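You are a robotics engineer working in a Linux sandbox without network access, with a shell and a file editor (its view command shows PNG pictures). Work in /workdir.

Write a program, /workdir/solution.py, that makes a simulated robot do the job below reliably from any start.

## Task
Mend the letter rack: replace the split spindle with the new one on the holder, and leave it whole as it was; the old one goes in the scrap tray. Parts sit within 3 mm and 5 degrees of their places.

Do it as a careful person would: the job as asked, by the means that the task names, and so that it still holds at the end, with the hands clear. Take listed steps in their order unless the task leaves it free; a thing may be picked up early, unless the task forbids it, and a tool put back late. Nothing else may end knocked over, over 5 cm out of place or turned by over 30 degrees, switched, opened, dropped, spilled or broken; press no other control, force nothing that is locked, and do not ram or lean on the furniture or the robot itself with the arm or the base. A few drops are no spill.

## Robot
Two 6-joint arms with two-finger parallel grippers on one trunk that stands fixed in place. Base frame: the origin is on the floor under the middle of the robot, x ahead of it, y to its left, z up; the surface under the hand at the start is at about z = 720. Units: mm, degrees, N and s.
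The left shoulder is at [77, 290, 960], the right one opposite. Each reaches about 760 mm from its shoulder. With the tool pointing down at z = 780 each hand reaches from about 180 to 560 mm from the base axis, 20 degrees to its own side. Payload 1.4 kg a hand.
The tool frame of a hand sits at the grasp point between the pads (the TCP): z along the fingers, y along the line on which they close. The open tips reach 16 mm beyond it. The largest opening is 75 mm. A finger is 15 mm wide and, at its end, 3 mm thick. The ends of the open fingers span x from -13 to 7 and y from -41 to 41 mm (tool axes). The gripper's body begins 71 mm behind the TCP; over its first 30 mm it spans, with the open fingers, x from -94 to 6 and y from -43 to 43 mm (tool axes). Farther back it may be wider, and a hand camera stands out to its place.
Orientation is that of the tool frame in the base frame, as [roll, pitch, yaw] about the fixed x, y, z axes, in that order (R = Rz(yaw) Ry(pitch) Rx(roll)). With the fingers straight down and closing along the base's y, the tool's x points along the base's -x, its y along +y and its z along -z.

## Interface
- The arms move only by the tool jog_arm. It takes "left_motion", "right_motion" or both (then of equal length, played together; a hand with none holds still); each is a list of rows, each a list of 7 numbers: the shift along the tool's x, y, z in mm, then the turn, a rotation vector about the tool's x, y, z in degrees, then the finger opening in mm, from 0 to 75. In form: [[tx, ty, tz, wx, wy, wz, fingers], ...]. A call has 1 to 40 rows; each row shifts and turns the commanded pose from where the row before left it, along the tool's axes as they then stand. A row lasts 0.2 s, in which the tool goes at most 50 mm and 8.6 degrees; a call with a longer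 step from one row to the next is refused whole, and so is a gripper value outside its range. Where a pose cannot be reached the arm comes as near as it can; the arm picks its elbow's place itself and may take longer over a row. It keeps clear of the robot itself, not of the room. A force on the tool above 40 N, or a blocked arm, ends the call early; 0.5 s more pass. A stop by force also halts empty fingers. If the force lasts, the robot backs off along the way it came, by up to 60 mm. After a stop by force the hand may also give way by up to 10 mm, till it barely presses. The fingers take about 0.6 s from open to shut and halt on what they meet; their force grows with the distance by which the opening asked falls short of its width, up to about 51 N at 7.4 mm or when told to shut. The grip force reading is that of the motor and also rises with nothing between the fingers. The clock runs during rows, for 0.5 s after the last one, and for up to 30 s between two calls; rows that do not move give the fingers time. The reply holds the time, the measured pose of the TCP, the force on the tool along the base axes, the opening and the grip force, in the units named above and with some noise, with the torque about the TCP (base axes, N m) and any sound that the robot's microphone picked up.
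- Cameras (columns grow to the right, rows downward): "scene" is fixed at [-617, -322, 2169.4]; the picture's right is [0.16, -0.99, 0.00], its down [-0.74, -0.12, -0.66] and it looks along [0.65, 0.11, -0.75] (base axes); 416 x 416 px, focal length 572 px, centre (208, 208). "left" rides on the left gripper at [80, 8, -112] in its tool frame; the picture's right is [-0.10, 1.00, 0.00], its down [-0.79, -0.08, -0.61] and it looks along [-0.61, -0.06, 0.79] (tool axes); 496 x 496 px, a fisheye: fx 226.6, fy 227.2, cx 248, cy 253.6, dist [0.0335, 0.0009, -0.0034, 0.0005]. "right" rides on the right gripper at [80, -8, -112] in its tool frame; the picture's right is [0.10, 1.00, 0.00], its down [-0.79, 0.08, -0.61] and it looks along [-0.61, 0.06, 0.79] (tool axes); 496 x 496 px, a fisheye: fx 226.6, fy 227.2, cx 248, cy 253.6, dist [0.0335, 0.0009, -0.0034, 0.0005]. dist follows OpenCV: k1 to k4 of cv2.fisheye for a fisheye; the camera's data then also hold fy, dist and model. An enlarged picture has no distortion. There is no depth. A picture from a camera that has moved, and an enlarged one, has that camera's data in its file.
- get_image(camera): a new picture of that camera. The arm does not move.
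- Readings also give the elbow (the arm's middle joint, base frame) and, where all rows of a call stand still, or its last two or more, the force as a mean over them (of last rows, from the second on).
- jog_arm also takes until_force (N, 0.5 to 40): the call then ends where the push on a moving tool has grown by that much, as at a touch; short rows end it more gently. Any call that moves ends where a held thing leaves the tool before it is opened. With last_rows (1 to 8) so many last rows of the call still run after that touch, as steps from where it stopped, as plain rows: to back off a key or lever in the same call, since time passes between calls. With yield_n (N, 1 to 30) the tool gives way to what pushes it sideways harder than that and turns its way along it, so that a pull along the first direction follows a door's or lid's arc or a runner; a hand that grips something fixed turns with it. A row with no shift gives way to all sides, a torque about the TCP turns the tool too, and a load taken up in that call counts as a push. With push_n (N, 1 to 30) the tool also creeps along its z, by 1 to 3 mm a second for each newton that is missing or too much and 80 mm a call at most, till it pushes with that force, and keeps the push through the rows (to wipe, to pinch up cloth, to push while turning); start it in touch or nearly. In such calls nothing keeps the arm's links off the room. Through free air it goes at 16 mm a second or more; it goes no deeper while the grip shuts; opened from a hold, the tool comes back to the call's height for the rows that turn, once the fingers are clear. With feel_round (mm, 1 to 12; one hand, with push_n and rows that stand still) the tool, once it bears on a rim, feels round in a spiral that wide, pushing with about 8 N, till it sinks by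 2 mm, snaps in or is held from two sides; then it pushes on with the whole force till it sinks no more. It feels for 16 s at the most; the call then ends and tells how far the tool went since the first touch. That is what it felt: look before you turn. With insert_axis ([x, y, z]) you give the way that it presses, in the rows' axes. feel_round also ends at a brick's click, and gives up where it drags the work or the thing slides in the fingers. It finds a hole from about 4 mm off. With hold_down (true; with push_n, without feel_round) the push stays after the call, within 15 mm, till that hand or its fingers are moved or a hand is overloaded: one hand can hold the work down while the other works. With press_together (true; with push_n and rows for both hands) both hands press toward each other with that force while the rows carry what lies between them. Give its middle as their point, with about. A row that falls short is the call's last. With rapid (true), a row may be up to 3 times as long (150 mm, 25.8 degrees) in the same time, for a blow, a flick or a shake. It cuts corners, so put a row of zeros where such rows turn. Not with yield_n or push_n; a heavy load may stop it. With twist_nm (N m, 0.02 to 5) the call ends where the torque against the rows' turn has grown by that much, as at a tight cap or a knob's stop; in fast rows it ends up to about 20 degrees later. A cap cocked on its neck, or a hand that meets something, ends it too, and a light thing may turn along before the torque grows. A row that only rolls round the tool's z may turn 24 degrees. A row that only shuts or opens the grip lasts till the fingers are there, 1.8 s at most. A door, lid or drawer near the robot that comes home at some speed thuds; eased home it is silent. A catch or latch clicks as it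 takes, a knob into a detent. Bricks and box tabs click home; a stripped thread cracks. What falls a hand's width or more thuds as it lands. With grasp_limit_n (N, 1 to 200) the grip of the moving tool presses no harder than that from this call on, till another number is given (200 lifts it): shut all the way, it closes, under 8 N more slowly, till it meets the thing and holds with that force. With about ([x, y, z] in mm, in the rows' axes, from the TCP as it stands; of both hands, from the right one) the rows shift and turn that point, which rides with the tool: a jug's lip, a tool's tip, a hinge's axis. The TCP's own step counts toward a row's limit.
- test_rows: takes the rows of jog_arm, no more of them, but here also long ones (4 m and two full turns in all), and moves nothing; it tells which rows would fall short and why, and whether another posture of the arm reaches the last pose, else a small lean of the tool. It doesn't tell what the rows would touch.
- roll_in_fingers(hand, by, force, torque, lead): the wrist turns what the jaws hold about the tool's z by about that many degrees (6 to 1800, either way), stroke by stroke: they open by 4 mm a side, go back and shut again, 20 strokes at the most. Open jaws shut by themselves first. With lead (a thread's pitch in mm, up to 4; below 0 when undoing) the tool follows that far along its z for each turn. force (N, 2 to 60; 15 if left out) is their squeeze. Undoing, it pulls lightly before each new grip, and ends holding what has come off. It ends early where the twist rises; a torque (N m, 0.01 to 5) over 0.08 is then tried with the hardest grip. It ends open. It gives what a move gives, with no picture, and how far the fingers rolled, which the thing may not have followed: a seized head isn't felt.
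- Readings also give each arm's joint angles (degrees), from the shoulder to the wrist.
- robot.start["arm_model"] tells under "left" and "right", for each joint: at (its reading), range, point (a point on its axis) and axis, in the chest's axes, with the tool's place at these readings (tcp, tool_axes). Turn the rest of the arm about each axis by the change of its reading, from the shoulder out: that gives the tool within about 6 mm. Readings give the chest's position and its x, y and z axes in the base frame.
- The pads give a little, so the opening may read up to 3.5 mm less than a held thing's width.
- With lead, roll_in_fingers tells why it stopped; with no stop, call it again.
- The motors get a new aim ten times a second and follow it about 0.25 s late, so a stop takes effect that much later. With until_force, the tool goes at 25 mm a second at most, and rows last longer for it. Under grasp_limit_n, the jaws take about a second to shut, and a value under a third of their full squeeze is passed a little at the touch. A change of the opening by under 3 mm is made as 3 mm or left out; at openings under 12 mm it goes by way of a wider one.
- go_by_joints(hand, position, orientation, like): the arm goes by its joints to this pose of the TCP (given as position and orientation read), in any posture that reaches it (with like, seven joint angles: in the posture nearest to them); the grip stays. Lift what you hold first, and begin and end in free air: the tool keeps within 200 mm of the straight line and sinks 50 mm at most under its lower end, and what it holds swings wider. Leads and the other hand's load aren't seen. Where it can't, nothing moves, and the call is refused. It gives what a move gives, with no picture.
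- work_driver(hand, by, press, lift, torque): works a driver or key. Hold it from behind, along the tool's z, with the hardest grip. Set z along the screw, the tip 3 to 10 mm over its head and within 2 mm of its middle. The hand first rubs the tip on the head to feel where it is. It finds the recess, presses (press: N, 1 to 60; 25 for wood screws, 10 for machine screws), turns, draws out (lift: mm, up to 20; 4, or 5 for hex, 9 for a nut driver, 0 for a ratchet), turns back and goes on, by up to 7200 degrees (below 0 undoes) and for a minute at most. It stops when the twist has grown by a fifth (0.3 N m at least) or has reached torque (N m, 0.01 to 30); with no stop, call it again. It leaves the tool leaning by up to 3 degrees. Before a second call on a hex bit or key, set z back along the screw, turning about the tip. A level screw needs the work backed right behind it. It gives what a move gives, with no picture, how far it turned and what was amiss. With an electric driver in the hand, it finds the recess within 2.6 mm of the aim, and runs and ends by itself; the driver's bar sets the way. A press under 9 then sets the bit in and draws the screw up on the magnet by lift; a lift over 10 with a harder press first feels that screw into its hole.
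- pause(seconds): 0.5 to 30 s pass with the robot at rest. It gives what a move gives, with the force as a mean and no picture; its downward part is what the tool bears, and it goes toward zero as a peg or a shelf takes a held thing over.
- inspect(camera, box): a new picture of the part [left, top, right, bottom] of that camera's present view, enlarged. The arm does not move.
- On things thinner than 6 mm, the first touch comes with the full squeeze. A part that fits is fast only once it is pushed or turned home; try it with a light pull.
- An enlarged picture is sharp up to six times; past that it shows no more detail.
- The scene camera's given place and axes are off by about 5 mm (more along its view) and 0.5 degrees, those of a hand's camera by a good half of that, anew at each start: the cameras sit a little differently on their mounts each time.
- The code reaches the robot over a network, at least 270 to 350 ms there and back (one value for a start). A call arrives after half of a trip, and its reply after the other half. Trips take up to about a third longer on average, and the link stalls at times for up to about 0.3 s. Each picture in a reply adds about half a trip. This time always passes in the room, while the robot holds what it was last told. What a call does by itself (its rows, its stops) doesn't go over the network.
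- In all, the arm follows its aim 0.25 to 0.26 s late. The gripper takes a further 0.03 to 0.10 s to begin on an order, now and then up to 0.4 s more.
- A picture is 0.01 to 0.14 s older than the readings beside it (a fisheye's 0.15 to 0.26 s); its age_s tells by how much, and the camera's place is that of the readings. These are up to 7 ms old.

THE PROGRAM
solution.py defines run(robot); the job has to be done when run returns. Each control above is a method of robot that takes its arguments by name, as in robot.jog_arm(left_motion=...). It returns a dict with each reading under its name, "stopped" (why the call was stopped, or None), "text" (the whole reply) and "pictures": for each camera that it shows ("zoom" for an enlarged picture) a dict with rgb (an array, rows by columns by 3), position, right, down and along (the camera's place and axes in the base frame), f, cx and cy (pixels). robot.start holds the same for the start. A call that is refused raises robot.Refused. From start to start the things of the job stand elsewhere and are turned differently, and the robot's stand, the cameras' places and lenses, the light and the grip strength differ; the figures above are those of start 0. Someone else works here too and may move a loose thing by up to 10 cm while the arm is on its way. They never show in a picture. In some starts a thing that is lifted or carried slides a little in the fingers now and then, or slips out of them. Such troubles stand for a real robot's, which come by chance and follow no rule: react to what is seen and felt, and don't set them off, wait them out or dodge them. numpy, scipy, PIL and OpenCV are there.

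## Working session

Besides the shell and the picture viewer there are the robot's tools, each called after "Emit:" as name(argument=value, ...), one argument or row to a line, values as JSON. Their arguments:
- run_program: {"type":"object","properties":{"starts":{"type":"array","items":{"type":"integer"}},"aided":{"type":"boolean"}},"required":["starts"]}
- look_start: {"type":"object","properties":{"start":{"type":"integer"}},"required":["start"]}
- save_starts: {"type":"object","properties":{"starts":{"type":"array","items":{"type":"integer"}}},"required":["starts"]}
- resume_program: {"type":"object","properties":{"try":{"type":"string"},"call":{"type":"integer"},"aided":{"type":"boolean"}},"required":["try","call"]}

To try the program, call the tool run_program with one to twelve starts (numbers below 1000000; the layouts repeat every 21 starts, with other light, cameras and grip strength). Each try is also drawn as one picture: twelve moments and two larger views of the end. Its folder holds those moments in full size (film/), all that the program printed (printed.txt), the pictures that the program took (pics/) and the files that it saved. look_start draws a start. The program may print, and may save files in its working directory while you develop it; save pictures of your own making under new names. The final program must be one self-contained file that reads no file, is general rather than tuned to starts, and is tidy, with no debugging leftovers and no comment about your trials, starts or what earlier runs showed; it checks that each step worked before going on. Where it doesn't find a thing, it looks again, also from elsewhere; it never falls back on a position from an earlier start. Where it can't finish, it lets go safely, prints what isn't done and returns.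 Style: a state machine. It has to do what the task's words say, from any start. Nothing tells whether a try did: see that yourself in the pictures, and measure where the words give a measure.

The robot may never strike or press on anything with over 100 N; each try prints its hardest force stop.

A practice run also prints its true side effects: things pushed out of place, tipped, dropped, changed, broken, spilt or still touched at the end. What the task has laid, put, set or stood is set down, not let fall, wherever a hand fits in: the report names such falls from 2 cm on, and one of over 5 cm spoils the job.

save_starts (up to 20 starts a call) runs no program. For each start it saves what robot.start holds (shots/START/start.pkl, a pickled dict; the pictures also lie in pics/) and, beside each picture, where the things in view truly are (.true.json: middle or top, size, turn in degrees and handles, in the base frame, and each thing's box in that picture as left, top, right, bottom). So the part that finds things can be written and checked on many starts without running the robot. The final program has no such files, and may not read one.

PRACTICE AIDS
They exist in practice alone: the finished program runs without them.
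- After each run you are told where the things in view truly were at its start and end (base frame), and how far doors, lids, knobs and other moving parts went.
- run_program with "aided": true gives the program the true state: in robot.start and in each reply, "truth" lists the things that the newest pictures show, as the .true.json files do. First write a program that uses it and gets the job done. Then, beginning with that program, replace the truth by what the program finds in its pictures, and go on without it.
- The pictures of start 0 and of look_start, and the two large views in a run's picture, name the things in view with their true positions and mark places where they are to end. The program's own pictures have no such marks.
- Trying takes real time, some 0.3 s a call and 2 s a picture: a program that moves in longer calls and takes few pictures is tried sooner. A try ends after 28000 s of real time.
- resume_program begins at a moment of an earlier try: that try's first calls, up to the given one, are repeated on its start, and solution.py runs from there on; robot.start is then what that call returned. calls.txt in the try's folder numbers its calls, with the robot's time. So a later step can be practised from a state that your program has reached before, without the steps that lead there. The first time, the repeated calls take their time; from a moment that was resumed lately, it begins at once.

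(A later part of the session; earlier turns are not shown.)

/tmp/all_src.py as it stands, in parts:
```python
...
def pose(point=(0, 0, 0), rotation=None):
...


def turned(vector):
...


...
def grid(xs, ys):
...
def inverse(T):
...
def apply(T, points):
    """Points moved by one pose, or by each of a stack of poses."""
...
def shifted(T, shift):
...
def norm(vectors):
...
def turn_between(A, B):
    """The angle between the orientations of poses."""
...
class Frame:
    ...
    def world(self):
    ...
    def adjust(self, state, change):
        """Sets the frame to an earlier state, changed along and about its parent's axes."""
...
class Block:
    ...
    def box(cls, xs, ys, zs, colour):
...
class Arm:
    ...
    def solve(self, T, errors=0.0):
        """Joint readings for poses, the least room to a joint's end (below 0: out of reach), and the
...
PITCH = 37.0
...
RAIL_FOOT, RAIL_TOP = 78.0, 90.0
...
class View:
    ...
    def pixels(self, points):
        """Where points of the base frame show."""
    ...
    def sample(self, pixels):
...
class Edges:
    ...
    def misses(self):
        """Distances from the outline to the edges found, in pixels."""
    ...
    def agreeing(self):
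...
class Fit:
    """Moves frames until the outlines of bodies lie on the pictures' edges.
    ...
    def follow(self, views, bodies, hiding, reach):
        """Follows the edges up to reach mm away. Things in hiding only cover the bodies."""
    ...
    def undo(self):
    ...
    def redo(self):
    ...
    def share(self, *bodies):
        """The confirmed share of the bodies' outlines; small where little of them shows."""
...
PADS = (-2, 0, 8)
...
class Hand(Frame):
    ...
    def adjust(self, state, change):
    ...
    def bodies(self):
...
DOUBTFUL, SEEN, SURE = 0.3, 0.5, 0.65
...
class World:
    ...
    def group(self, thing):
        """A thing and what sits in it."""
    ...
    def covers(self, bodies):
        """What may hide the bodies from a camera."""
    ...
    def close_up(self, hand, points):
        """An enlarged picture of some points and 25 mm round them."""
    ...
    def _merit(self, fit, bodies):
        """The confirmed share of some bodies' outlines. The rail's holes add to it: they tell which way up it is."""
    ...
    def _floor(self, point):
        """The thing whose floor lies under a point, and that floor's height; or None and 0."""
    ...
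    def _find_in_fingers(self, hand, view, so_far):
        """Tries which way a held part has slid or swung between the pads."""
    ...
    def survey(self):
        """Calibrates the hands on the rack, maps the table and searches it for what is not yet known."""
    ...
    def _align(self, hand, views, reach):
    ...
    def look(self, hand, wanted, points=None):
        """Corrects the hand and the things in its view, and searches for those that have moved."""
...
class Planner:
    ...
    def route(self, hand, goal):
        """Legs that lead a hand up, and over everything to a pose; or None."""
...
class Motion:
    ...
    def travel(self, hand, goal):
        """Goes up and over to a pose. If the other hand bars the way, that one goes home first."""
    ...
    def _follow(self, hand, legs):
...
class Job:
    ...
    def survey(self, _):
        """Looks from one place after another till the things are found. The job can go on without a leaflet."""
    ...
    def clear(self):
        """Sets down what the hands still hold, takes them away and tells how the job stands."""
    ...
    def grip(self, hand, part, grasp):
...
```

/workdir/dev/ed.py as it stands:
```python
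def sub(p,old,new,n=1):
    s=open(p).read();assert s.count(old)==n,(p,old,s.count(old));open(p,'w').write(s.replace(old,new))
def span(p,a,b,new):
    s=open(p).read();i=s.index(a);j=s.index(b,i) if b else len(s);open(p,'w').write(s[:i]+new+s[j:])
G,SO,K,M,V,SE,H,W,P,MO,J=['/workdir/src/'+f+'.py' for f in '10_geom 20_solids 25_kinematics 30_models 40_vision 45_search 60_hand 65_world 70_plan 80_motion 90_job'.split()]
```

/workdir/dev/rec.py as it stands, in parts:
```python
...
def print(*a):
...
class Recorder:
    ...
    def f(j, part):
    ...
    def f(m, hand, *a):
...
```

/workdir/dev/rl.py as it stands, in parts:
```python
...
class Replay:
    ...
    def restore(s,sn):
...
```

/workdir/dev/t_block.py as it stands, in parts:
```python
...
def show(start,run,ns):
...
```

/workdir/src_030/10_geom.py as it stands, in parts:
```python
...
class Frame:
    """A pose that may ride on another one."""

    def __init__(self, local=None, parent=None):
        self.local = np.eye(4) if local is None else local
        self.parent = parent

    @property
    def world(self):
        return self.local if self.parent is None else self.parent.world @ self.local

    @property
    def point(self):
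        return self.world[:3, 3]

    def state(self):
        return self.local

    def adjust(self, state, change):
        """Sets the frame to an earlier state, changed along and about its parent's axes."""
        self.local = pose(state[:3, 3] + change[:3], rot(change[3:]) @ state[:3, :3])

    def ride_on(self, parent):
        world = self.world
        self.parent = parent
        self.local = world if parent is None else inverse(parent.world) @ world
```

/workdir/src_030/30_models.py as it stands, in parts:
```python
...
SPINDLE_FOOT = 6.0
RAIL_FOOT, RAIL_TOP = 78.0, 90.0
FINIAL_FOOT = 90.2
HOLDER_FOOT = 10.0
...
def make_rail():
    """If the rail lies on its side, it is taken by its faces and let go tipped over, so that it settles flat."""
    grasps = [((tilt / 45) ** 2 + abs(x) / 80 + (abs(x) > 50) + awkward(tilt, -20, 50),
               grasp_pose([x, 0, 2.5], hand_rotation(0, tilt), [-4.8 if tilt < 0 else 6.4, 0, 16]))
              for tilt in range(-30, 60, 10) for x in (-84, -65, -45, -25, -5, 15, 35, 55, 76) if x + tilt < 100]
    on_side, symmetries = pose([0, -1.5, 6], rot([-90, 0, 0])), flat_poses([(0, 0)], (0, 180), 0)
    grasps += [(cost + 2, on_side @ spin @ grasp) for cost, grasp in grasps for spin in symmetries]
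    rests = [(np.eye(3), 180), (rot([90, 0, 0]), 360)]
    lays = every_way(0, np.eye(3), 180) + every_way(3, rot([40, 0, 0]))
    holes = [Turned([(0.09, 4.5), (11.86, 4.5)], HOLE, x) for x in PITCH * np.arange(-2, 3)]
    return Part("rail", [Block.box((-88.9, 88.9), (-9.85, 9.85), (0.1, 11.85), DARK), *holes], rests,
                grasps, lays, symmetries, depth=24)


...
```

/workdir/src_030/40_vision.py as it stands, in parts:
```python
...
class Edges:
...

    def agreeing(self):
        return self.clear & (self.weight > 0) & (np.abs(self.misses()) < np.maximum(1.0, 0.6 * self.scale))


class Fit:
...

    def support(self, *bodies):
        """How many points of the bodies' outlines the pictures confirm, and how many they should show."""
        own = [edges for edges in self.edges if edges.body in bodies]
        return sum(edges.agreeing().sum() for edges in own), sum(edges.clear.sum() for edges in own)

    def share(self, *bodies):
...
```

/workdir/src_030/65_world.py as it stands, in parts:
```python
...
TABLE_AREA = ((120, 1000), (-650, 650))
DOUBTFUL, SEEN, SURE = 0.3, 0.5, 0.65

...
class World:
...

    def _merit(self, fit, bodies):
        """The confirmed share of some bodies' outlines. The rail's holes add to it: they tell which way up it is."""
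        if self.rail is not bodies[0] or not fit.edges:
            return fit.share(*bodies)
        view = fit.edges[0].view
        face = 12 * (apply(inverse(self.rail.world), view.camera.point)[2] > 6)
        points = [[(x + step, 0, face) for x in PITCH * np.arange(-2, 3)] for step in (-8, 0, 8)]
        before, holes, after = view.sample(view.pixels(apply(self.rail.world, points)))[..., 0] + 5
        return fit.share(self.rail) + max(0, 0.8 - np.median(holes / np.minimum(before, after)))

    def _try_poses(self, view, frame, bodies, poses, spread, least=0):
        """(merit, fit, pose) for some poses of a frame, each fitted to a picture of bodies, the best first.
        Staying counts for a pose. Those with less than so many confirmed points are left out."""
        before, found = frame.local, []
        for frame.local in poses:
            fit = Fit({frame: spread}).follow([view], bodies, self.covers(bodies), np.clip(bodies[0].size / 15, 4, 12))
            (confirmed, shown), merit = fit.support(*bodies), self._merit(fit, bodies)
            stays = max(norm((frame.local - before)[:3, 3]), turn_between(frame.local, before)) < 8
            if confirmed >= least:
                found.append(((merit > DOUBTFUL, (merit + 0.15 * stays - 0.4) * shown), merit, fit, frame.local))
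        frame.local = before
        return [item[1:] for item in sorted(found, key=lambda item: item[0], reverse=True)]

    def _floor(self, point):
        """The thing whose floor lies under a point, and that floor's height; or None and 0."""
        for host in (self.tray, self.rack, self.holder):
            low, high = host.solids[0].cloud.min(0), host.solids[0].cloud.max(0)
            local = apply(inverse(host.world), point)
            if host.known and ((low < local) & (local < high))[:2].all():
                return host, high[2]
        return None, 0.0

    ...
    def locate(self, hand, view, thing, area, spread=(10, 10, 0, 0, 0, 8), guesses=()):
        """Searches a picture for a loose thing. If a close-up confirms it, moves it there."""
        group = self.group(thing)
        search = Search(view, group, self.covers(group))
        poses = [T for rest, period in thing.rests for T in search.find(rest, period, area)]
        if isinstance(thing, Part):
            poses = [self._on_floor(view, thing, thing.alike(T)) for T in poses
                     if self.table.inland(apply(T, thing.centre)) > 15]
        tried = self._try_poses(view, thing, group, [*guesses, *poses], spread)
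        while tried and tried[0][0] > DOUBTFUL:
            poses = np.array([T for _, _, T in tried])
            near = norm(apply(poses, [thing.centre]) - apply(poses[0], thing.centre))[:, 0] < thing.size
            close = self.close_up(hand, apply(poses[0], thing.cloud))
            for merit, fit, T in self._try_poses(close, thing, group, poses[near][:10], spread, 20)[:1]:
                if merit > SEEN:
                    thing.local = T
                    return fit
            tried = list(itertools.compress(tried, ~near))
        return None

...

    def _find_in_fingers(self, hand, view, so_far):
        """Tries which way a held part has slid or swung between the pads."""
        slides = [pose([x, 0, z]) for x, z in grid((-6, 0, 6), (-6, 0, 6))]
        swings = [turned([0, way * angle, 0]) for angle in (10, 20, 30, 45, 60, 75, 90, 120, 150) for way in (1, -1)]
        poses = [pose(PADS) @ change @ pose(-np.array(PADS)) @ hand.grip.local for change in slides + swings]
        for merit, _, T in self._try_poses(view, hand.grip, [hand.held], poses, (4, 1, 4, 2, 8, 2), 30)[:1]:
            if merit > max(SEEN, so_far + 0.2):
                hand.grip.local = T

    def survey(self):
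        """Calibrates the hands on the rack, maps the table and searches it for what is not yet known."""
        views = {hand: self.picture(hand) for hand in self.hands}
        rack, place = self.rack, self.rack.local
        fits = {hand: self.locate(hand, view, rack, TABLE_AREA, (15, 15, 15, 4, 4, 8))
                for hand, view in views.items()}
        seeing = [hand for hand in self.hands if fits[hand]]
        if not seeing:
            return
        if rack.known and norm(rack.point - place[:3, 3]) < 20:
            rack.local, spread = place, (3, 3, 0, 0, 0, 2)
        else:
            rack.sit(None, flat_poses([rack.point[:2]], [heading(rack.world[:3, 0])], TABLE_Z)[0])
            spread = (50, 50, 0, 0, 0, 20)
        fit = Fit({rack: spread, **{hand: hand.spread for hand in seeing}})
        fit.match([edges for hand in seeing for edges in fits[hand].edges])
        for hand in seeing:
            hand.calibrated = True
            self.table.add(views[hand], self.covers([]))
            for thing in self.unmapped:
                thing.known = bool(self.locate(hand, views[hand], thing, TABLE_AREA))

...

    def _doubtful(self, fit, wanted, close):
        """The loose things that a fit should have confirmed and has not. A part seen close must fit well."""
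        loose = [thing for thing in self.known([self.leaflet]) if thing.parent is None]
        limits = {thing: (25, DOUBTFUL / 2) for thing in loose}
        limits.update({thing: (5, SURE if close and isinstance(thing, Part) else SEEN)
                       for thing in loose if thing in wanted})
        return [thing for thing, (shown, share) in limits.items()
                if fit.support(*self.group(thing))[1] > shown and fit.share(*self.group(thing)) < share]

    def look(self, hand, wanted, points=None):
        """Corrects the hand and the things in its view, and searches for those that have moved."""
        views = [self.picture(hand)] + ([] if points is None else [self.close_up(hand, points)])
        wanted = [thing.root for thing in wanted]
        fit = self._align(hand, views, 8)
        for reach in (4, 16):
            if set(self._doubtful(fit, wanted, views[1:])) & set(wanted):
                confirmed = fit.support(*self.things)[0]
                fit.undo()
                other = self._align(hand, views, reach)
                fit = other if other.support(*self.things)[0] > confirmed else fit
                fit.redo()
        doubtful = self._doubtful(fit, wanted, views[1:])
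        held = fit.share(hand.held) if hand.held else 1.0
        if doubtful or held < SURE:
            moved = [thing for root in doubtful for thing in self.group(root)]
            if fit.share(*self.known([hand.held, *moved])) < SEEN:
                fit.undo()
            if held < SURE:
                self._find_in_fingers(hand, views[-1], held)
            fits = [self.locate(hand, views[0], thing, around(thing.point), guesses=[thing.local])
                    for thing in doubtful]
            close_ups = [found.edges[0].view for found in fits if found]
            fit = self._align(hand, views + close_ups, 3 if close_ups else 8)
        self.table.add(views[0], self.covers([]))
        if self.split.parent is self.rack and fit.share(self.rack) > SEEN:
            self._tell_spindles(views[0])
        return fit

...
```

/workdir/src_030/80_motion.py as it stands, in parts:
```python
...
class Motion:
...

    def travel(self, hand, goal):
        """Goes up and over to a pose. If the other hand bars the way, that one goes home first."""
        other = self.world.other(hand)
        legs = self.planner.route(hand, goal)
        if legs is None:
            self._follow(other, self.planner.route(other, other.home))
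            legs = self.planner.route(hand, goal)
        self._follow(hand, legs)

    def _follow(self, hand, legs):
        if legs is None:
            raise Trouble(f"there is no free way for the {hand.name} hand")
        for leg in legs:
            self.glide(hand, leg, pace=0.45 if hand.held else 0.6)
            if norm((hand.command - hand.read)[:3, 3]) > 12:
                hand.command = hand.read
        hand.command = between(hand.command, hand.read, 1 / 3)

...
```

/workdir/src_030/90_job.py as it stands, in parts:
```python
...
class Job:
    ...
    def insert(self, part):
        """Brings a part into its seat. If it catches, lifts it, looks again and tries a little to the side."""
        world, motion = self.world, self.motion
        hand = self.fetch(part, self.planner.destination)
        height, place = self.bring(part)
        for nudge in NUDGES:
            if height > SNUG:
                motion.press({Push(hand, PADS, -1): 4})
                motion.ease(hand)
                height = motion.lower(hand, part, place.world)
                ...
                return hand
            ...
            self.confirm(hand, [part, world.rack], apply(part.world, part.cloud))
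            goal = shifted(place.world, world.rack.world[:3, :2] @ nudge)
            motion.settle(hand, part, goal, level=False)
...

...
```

View /workdir/view/a.png

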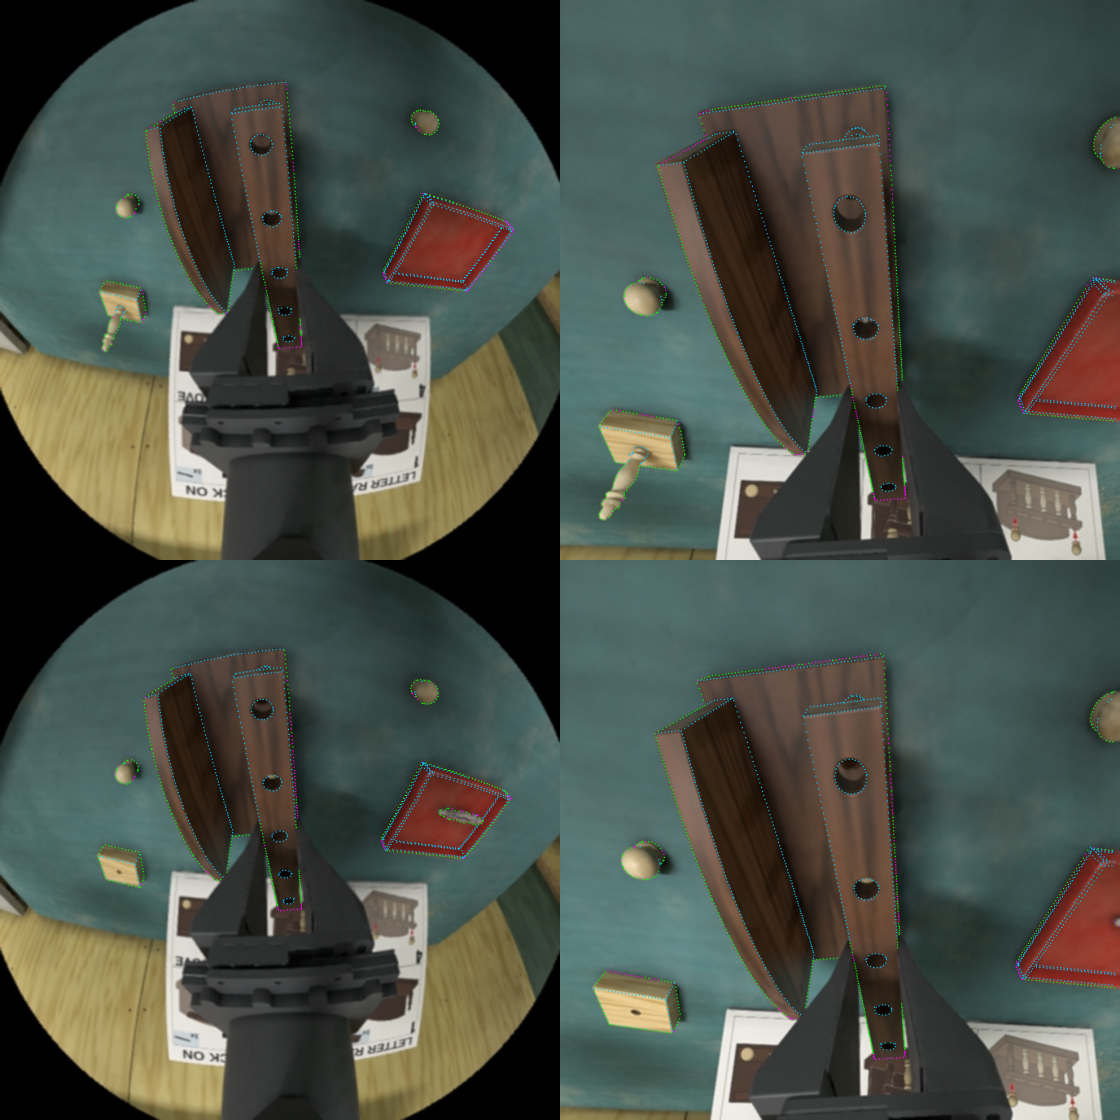

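```bash
cd /workdir/dev; python3 - <<'EOF'
from ed import *
# --- vision: ends and weight of a fit
sub(V,'''    def agreeing(self):
        return self.clear & (self.weight > 0) & (np.abs(self.misses()) < np.maximum(1.0, 0.6 * self.scale))
''','''    def agreeing(self):
        return (self.weight > 0) & (np.abs(self.misses()) < np.maximum(1.0, 0.6 * self.scale))
''')
sub(V,'''    def support(self, *bodies):
        """How many points of the bodies' outlines the pictures confirm, and how many they should show."""
        own = [edges for edges in self.edges if edges.body in bodies]
        return sum(edges.agreeing().sum() for edges in own), sum(edges.clear.sum() for edges in own)
''','''    def weight(self):
        """The weight of all the edges that lie on the outlines, faint ones included."""
        return sum(edges.weight[edges.agreeing()].sum() for edges in self.edges)

    def support(self, *bodies, beyond=0.0):
        """How many points of the bodies' outlines the pictures confirm, and how many they should show.
        Only the points count that lie beyond some distance along a body's x."""
        own = [(edges, edges.clear & (np.abs(edges.points[:, 0]) >= beyond))
               for edges in self.edges if edges.body in bodies]
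        return sum((edges.agreeing() & shown).sum() for edges, shown in own), sum(shown.sum() for _, shown in own)
''')
sub(M,"RAIL_FOOT, RAIL_TOP = 78.0, 90.0\n","RAIL_FOOT, RAIL_TOP, RAIL_END = 78.0, 90.0, 88.9\n")
sub(M,"Block.box((-88.9, 88.9), (-9.85","Block.box((-RAIL_END, RAIL_END), (-9.85")
# --- world
span(W,"    def _merit(self","    def _floor(",'''    def _merit(self, fit, bodies):
        """The confirmed share of some bodies' outlines. The rail's holes add to it: they tell which way up it is.
        Its sides look alike all along, so where it lies loose, its ends must agree as well."""
        if self.rail is not bodies[0] or not fit.edges:
            return fit.share(*bodies)
        view = fit.edges[0].view
        face = 12 * (apply(inverse(self.rail.world), view.camera.point)[2] > 6)
        points = [[(x + step, 0, face) for x in PITCH * np.arange(-2, 3)] for step in (-8, 0, 8)]
        before, holes, after = view.sample(view.pixels(apply(self.rail.world, points)))[..., 0] + 5
        merit = fit.share(self.rail) + max(0, 0.8 - np.median(holes / np.minimum(before, after)))
        confirmed, shown = fit.support(self.rail, beyond=RAIL_END - 0.1)
        return merit if self.rail.parent else merit * min(1, 2 * (confirmed + 2) / (shown + 4))

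    def _try_poses(self, views, frame, bodies, poses, spread, least=0):
        """(merit, fit, pose) for some poses of a frame, each fitted to pictures of bodies, the best first.
        Staying counts for a pose. Those with less than so many confirmed points are left out."""
        before, found = frame.local, []
        for frame.local in poses:
            fit = Fit({frame: spread}).follow(views, bodies, self.covers(bodies), np.clip(bodies[0].size / 15, 4, 12))
            (confirmed, shown), merit = fit.support(*bodies), self._merit(fit, bodies)
            stays = max(norm((frame.local - before)[:3, 3]), turn_between(frame.local, before)) < 8
            if confirmed >= least:
                found.append(((merit > DOUBTFUL, (merit + 0.15 * stays - 0.4) * shown), merit, fit, frame.local))
        frame.local = before
        return [item[1:] for item in sorted(found, key=lambda item: item[0], reverse=True)]

''')
sub(W,"self._try_poses(view, thing, group, [*guesses, *poses], spread)","self._try_poses([view], thing, group, [*guesses, *poses], spread)")
sub(W,'''            close = self.close_up(hand, apply(poses[0], thing.cloud))
            for merit, fit, T in self._try_poses(close, thing,''','''            views = [self.close_up(hand, apply(poses[0], thing.cloud))] + [view] * (thing is self.rail)
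            for merit, fit, T in self._try_poses(views, thing,''')
span(W,"    def _find_in_fingers(","    def survey(",'''    def _find_in_fingers(self, hand, view, so_far):
        """Tries which way a held part has slid between the pads, and whether a swing explains it clearly better."""
        slides = [pose([x, 0, z]) for x, z in grid((-6, 0, 6), (-6, 0, 6))]
        swings = [turned([0, way * angle, 0]) for angle in (10, 20, 30, 45, 60, 75, 90, 120, 150) for way in (1, -1)]
        pads, start = pose(PADS), hand.grip.local
        for changes in (slides, swings):
            poses = [pads @ change @ inverse(pads) @ start for change in changes]
            merit, fit, T = self._try_poses([view], hand.grip, [hand.held], poses, (4, 1, 4, 2, 8, 2))[0]
            if merit > max(SEEN, so_far + 0.2) and fit.support(hand.held)[1] > 40:
                hand.grip.local = T
            so_far = max(so_far, merit)

''')
sub(W,'''    def _doubtful(self, fit, wanted, close):''','''    def _realign(self, hand, views, first):
        """Fits again with other reaches, and from beside the first fit's start. Returns the clearly best fit."""
        best, most = first, 1.03 * first.weight()
        for reach, x, y in ((4, 0, 0), (16, 0, 0), (4, 5, 0), (4, -5, 0), (4, 0, 5), (4, 0, -5)):
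            first.undo()
            hand.displace(self.rack.world[:3, :2] @ (x, y))
            fit = self._align(hand, views, reach)
            if fit.weight() > most:
                best, most = fit, fit.weight()
        best.redo()
        return best

    def _doubtful(self, fit, wanted, close):''')
sub(W,"and fit.share(*self.group(thing)) < share]","and self._merit(fit, self.group(thing)) < share]")
span(W,"        for reach in (4, 16):\n","        doubtful = self._doubtful(fit, wanted, views[1:])\n",'''        vague = views[1:] and self.rack in wanted and fit.share(self.rack) < CLEAR
        if vague or set(self._doubtful(fit, wanted, views[1:])) & set(wanted):
            fit = self._realign(hand, views, fit)
''')
sub(W,"DOUBTFUL, SEEN, SURE = 0.3, 0.5, 0.65","DOUBTFUL, SEEN, SURE, SHARP = 0.3, 0.5, 0.65, 0.75  # confirmed shares of an outline")
sub(W,"< CLEAR","< SHARP")
sub(H,'''    @property
    def spread(self):''','''    def displace(self, shift):
        """Takes the hand to be a little elsewhere."""
        here, there = self.arm.solve(np.array([self.world, shifted(self.world, shift)]))[0]
        self.adjust(self.errors, there - here)

    @property
    def spread(self):''')
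span(MO,"    def travel(","    def _follow(",'''    def travel(self, hand, goal):
        """Goes up and over to a pose. If the other hand bars the way, that one goes home first, or else both do."""
        other = self.world.other(hand)
        legs = self.planner.route(hand, goal)
        if legs is None:
            if self.planner.route(other, other.home) is None:
                self._follow(hand, self.planner.route(hand, hand.home))
            self._follow(other, self.planner.route(other, other.home))
            legs = self.planner.route(hand, goal)
        self._follow(hand, legs)

''')
sub(J,"world.rack.world[:3, :2] @ nudge)","world.rack.world[:3, :2] @ nudge * (1 + self.planner.doubt))")
EOF
grep -n "agreeing" *.py | cut -c1-150; cat lib.py | head -40
cat > t_shift.py <<'EOF'
"loose rail: the estimate is shifted along the rail before a look; does the look bring it back?"
from rl import *
part=int(sys.argv[1]);rng=np.random.default_rng(part);tot=bad=0
tries=[(r,s) for r,ss in (('030',[68,74,76,*range(82,90)]),('028',range(60,70)),('027',range(46,58))) for s in ss][part::2]
for run,st in tries:
    R=Replay(st,run);W=R.W;state=None;out='%s/%d'%(run,st);seen=0
    for i,sn in enumerate(R.snaps[:-1]):
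        if sn['kind'].isupper():state=sn['kind']
        if sn['kind']!='look' or state!='FIT_RAIL':continue
        h,wanted,pts=R.restore(sn)
        if W.rail not in wanted or W.rail.parent or pts is None or seen:continue
        seen=1;f=W.look(h,wanted,pts);ref=inverse(h.world)@W.rail.world;out+=' merit %.2f'%W._merit(f,[W.rail])
        for d in [rng.choice([-37,37]),rng.choice([-74,74,-18,18]),rng.uniform(-100,100)]:
            R.restore(sn);W.rail.local=W.rail.local@pose([d,rng.normal(0,2),0]);f=W.look(h,wanted,pts)
            e=(inverse(ref)@inverse(h.world)@W.rail.world)[:3,3];tot+=1;b=norm(e)>3;bad+=b
            out+=' | %d: %.1f'%(d,norm(e))+(' BAD share %.2f merit %.2f'%(f.share(W.rail),W._merit(f,[W.rail])))*int(b)
    print(out,flush=True)
print(tot,bad)
EOF
(timeout 560 python3 t_shift.py 0 > /tmp/e0.txt 2>&1 &  timeout 560 python3 t_shift.py 1 > /tmp/e1.txt 2>&1; wait); cat /tmp/e0.txt /tmp/e1.txt
```

```text
lib.py:35:        px=view.pixels(apply(e.body.world,e.points));ag=e.agreeing()
t_ends.py:19:        ends=[(sum((e.agreeing()&(s*e.points[:,0]>88.8)).sum() for e in E),sum((e.clear&(s*e.points[:,0]>88.8)).sum() for e in E)) for s 
t_rsh.py:11:        hole=np.concatenate([(e.colours==HOLE).any(0) for e in E]);ag=np.concatenate([e.agreeing() for e in E]);cl=np.concatenate([e.clear
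xp.py:9:        for p,a,c in zip(px,e.agreeing(),e.clear):
import glob,pickle,json,sys,os
_src=''.join(open(f).read() for f in sorted(glob.glob('/workdir/'+os.environ.get('SRC','src')+'/*.py')))
open('/tmp/all_'+os.environ.get('SRC','src')+'.py','w').write(_src)
exec(compile(_src,'/tmp/all_'+os.environ.get('SRC','src')+'.py','exec'))
np.set_printoptions(precision=2,suppress=True,linewidth=170)
from mont import mont
def flat_pose(p,yaw):return pose(p,rot([0,0,yaw]))
def readpose(r,h): return pose(r[h+'_position'],Rotation.from_euler('xyz',r[h+'_orientation'],degrees=True).as_matrix())
def things(i):
    th={}
    for c in ['scene','left','right']:
        for t in json.load(open(f'/workdir/shots/{i}/pics/000_{c}.true.json'))['things']:
            th[(t['name'],tuple(t.get('centre',t.get('top'))))]=t
    return list(th.values())
def start(i): return pickle.load(open(f'/workdir/shots/{i}/start.pkl','rb'))
def true_bodies(th):
    g=lambda n:[t for t in th if t['name']==n]
    t=g('split spindle')[0];fs=[np.array(f['centre']) for f in g('ball finial')]
    rack=Body('rack',rack_solids(),flat_pose([*t['centre'][:2],720],t['yaw']))
    B=[rack,Body('rail',rail_solids(),pose([0,0,RAIL_FOOT]),rack)]
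    for x in (-1,0,1):B.append(Body('sp%d'%x,[Turned(SPINDLE,PALE if x else GREY)],pose([x*PITCH,0,SPINDLE_FOOT]),rack))
    for x in (-1,1):B.append(Body('fin%d'%x,[Turned(FINIAL,PALE)],pose([x*POST_X,0,FINIAL_FOOT]),rack))
    if g('holder'):
        t=g('holder')[0];h=Body('holder',holder_solids(),flat_pose([*t['centre'][:2],720],t['yaw']))
        B+=[h,Body('new',[Turned(SPINDLE,PALE)],pose([0,0,HOLDER_FOOT]),h)]
    if g('scrap tray'):
        t=g('scrap tray')[0];B.append(Body('tray',tray_solids(),flat_pose([*t['centre'][:2],720],t['yaw'])))
    if g('letter rack leaflet'):
        t=g('letter rack leaflet')[0];B.append(Body('leaflet',leaflet_solids(),flat_pose([*t['centre'][:2],720],t['yaw'])))
    return {b.name:b for b in B}
def overlay(view,edges,z=1,found=True):
    im=cv2.resize(np.uint8(np.clip(view.rgb,0,255))[:,:,::-1],None,fx=z,fy=z,interpolation=cv2.INTER_CUBIC).copy()
    for e in edges:
        if e.view is not view:continue
        px=view.pixels(apply(e.body.world,e.points));ag=e.agreeing()
        for p,a,c,w in zip(px,ag,e.clear,e.weight):
            q=np.round((p+.5)*z-.5).astype(int)
            if 0<=q[0]<im.shape[1] and 0<=q[1]<im.shape[0]:
                im[q[1]:q[1]+(z>1)+1,q[0]:q[0]+(z>1)+1]=(0,255,0) if a else ((255,0,255) if c else (255,200,0))
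    return im
030/68 merit 1.52 | 37: 0.1 | -18: 0.2 | -46: 37.0 BAD share 0.89 merit 0.66
030/76 merit 1.64 | 37: 0.0 | 18: 0.1 | 21: 0.0
030/83 merit 1.63 | -37: 0.1 | 18: 0.1 | -99: 0.1
030/85 merit 1.44 | 37: 0.1 | -74: 0.1 | 72: 0.1
030/87 merit 1.41 | -37: 0.1 | -74: 0.1 | -75: 0.1
030/89 merit 1.55 | 37: 0.1 | 74: 0.1 | 99: 0.1
028/61 merit 1.48 | 37: 37.0 BAD share 0.89 merit 0.67 | -18: 19.0 BAD share 0.96 merit 0.96 | -22: 19.2 BAD share 0.96 merit 0.89
028/63 merit 1.57 | -37: 36.9 BAD share 0.92 merit 0.71 | 74: 0.1 | -2: 0.1
028/65 merit 0.98 | 37: 0.3 | -18: 0.3 | -35: 0.3
028/67 merit 1.64 | -37: 0.0 | 18: 0.0 | -54: 0.0
028/69 merit 1.18 | -37: 0.9 | 18: 0.8 | -52: 48.0 BAD share 0.89 merit 0.70
027/47 merit 1.53 | 37: 0.0 | -74: 74.2 BAD share 0.70 merit 0.67 | -9: 0.1
027/49 merit 1.04 | 37: 37.0 BAD share 0.89 merit 0.83 | 74: 73.9 BAD share 0.63 merit 0.69 | -60: 55.5 BAD share 0.88 merit 0.33
027/51 merit 1.47 | 37: 36.8 BAD share 0.94 merit 0.67 | -18: 0.2 | -60: 0.2
027/53 merit 1.58 | 37: 36.9 BAD share 0.95 merit 0.73 | -18: 0.3 | 85: 0.3
030/74 merit 1.44 | -37: 0.1 | -18: 0.1 | 90: 0.1
030/82 merit 1.64 | 37: 37.0 BAD share 0.90 merit 0.69 | 74: 73.9 BAD share 0.67 merit 0.67 | 65: 73.9 BAD share 0.67 merit 0.67
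030/84 merit 1.58 | 37: 0.2 | 18: 0.2 | 7: 0.0
030/86 merit 1.34 | -37: 10.8 BAD share 0.61 merit 1.07 | 74: 74.1 BAD share 0.71 merit 0.79 | -73: 37.0 BAD share 0.84 merit 0.63
030/88 merit 1.08 | -37: 36.1 BAD share 0.89 merit 0.10 | 18: 18.9 BAD share 0.94 merit 0.77 | -43: 36.1 BAD share 0.89 merit 0.18
028/60 merit 1.63 | -37: 0.1 | -18: 0.1 | 8: 0.0
028/62 merit 1.60 | -37: 10.8 BAD share 0.60 merit 1.12 | -74: 0.0 | 24: 13.6 BAD share 0.61 merit 1.12
028/64 merit 1.19 | -37: 37.3 BAD share 0.90 merit 0.83 | -74: 74.6 BAD share 0.64 merit 0.68 | 5: 0.0
028/66 merit 1.46 | 37: 0.0 | 18: 0.0 | 18: 0.0
028/68 merit 1.54 | 37: 0.2 | -18: 0.1 | 50: 0.4
027/46 merit 1.61 | 37: 36.9 BAD share 0.94 merit 0.79 | 18: 19.2 BAD share 0.97 merit 0.77 | -61: 0.2
027/48 merit 1.60 | -37: 0.2 | 18: 0.2 | 72: 72.8 BAD share 0.65 merit 0.66
027/50 merit 1.68 | 37: 37.2 BAD share 0.93 merit 0.76 | -74: 0.0 | 29: 37.1 BAD share 0.93 merit 0.76
027/52 merit 1.50 | -37: 0.1 | -74: 74.0 BAD share 0.69 merit 0.69 | 27: 0.1
027/54 merit 1.59 | -37: 0.6 | 74: 0.6 | 78: 0.6
027/56 merit 1.46 | -37: 0.0 | -18: 0.0 | 83: 0.1
48 19
```

```bash
cd /workdir; ls; wc -l src/*.py; ls dev
```

```text
__pycache__
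dev
pics
runs
shots
solution.py
src
src_023
src_025
src_026
src_028
src_030
src_prev
start0
view
   135 src/10_geom.py
   134 src/20_solids.py
    90 src/25_kinematics.py
   230 src/30_models.py
   295 src/40_vision.py
    79 src/45_search.py
   122 src/60_hand.py
   331 src/65_world.py
   286 src/70_plan.py
   156 src/80_motion.py
   369 src/90_job.py
  2227 total
base0.py
colstat.py
d.sh
e1.py
e2.py
e3.py
e4.py
e5.py
e6.py
e7.py
ed.py
f1.py
f2.py
f3.py
f4.py
judge.py
kin0.py
last.sh
layouts.py
lib.py
lk.py
mk.sh
mm.py
mont.py
only_survey.py
plot.py
pv.py
rec.py
rl.py
s.sh
shapefit.py
t_125.py
t_44.py
t_67.py
t_67b.py
t_68.py
t_74.py
t_81.py
t_a.py
t_bcmp.py
t_beam.py
t_bench.py
t_blk.py
t_block.py
t_block2.py
t_block3.py
t_c.py
t_cast.py
t_cast2.py
t_cls.py
t_conf.py
t_ends.py
t_ends2.py
t_fall.py
t_fr.py
t_hem.py
t_hold.py
t_hold2.py
t_hole.py
t_ik.py
t_lay.py
t_lead.py
t_leaf.py
t_looks.py
t_maps.py
t_ms.py
t_ms2.py
t_nom.py
t_ov.py
t_park.py
t_pk.py
t_plan.py
t_rail.py
t_rail_all.py
t_rconv.py
t_rel.py
t_roll.py
t_rsh.py
t_rv.py
t_search.py
t_shift.py
t_slips.py
t_split.py
t_survey.py
t_why.py
t_why2.py
tab.py
tr.py
x_block.py
x_drop.py
xp.py
```

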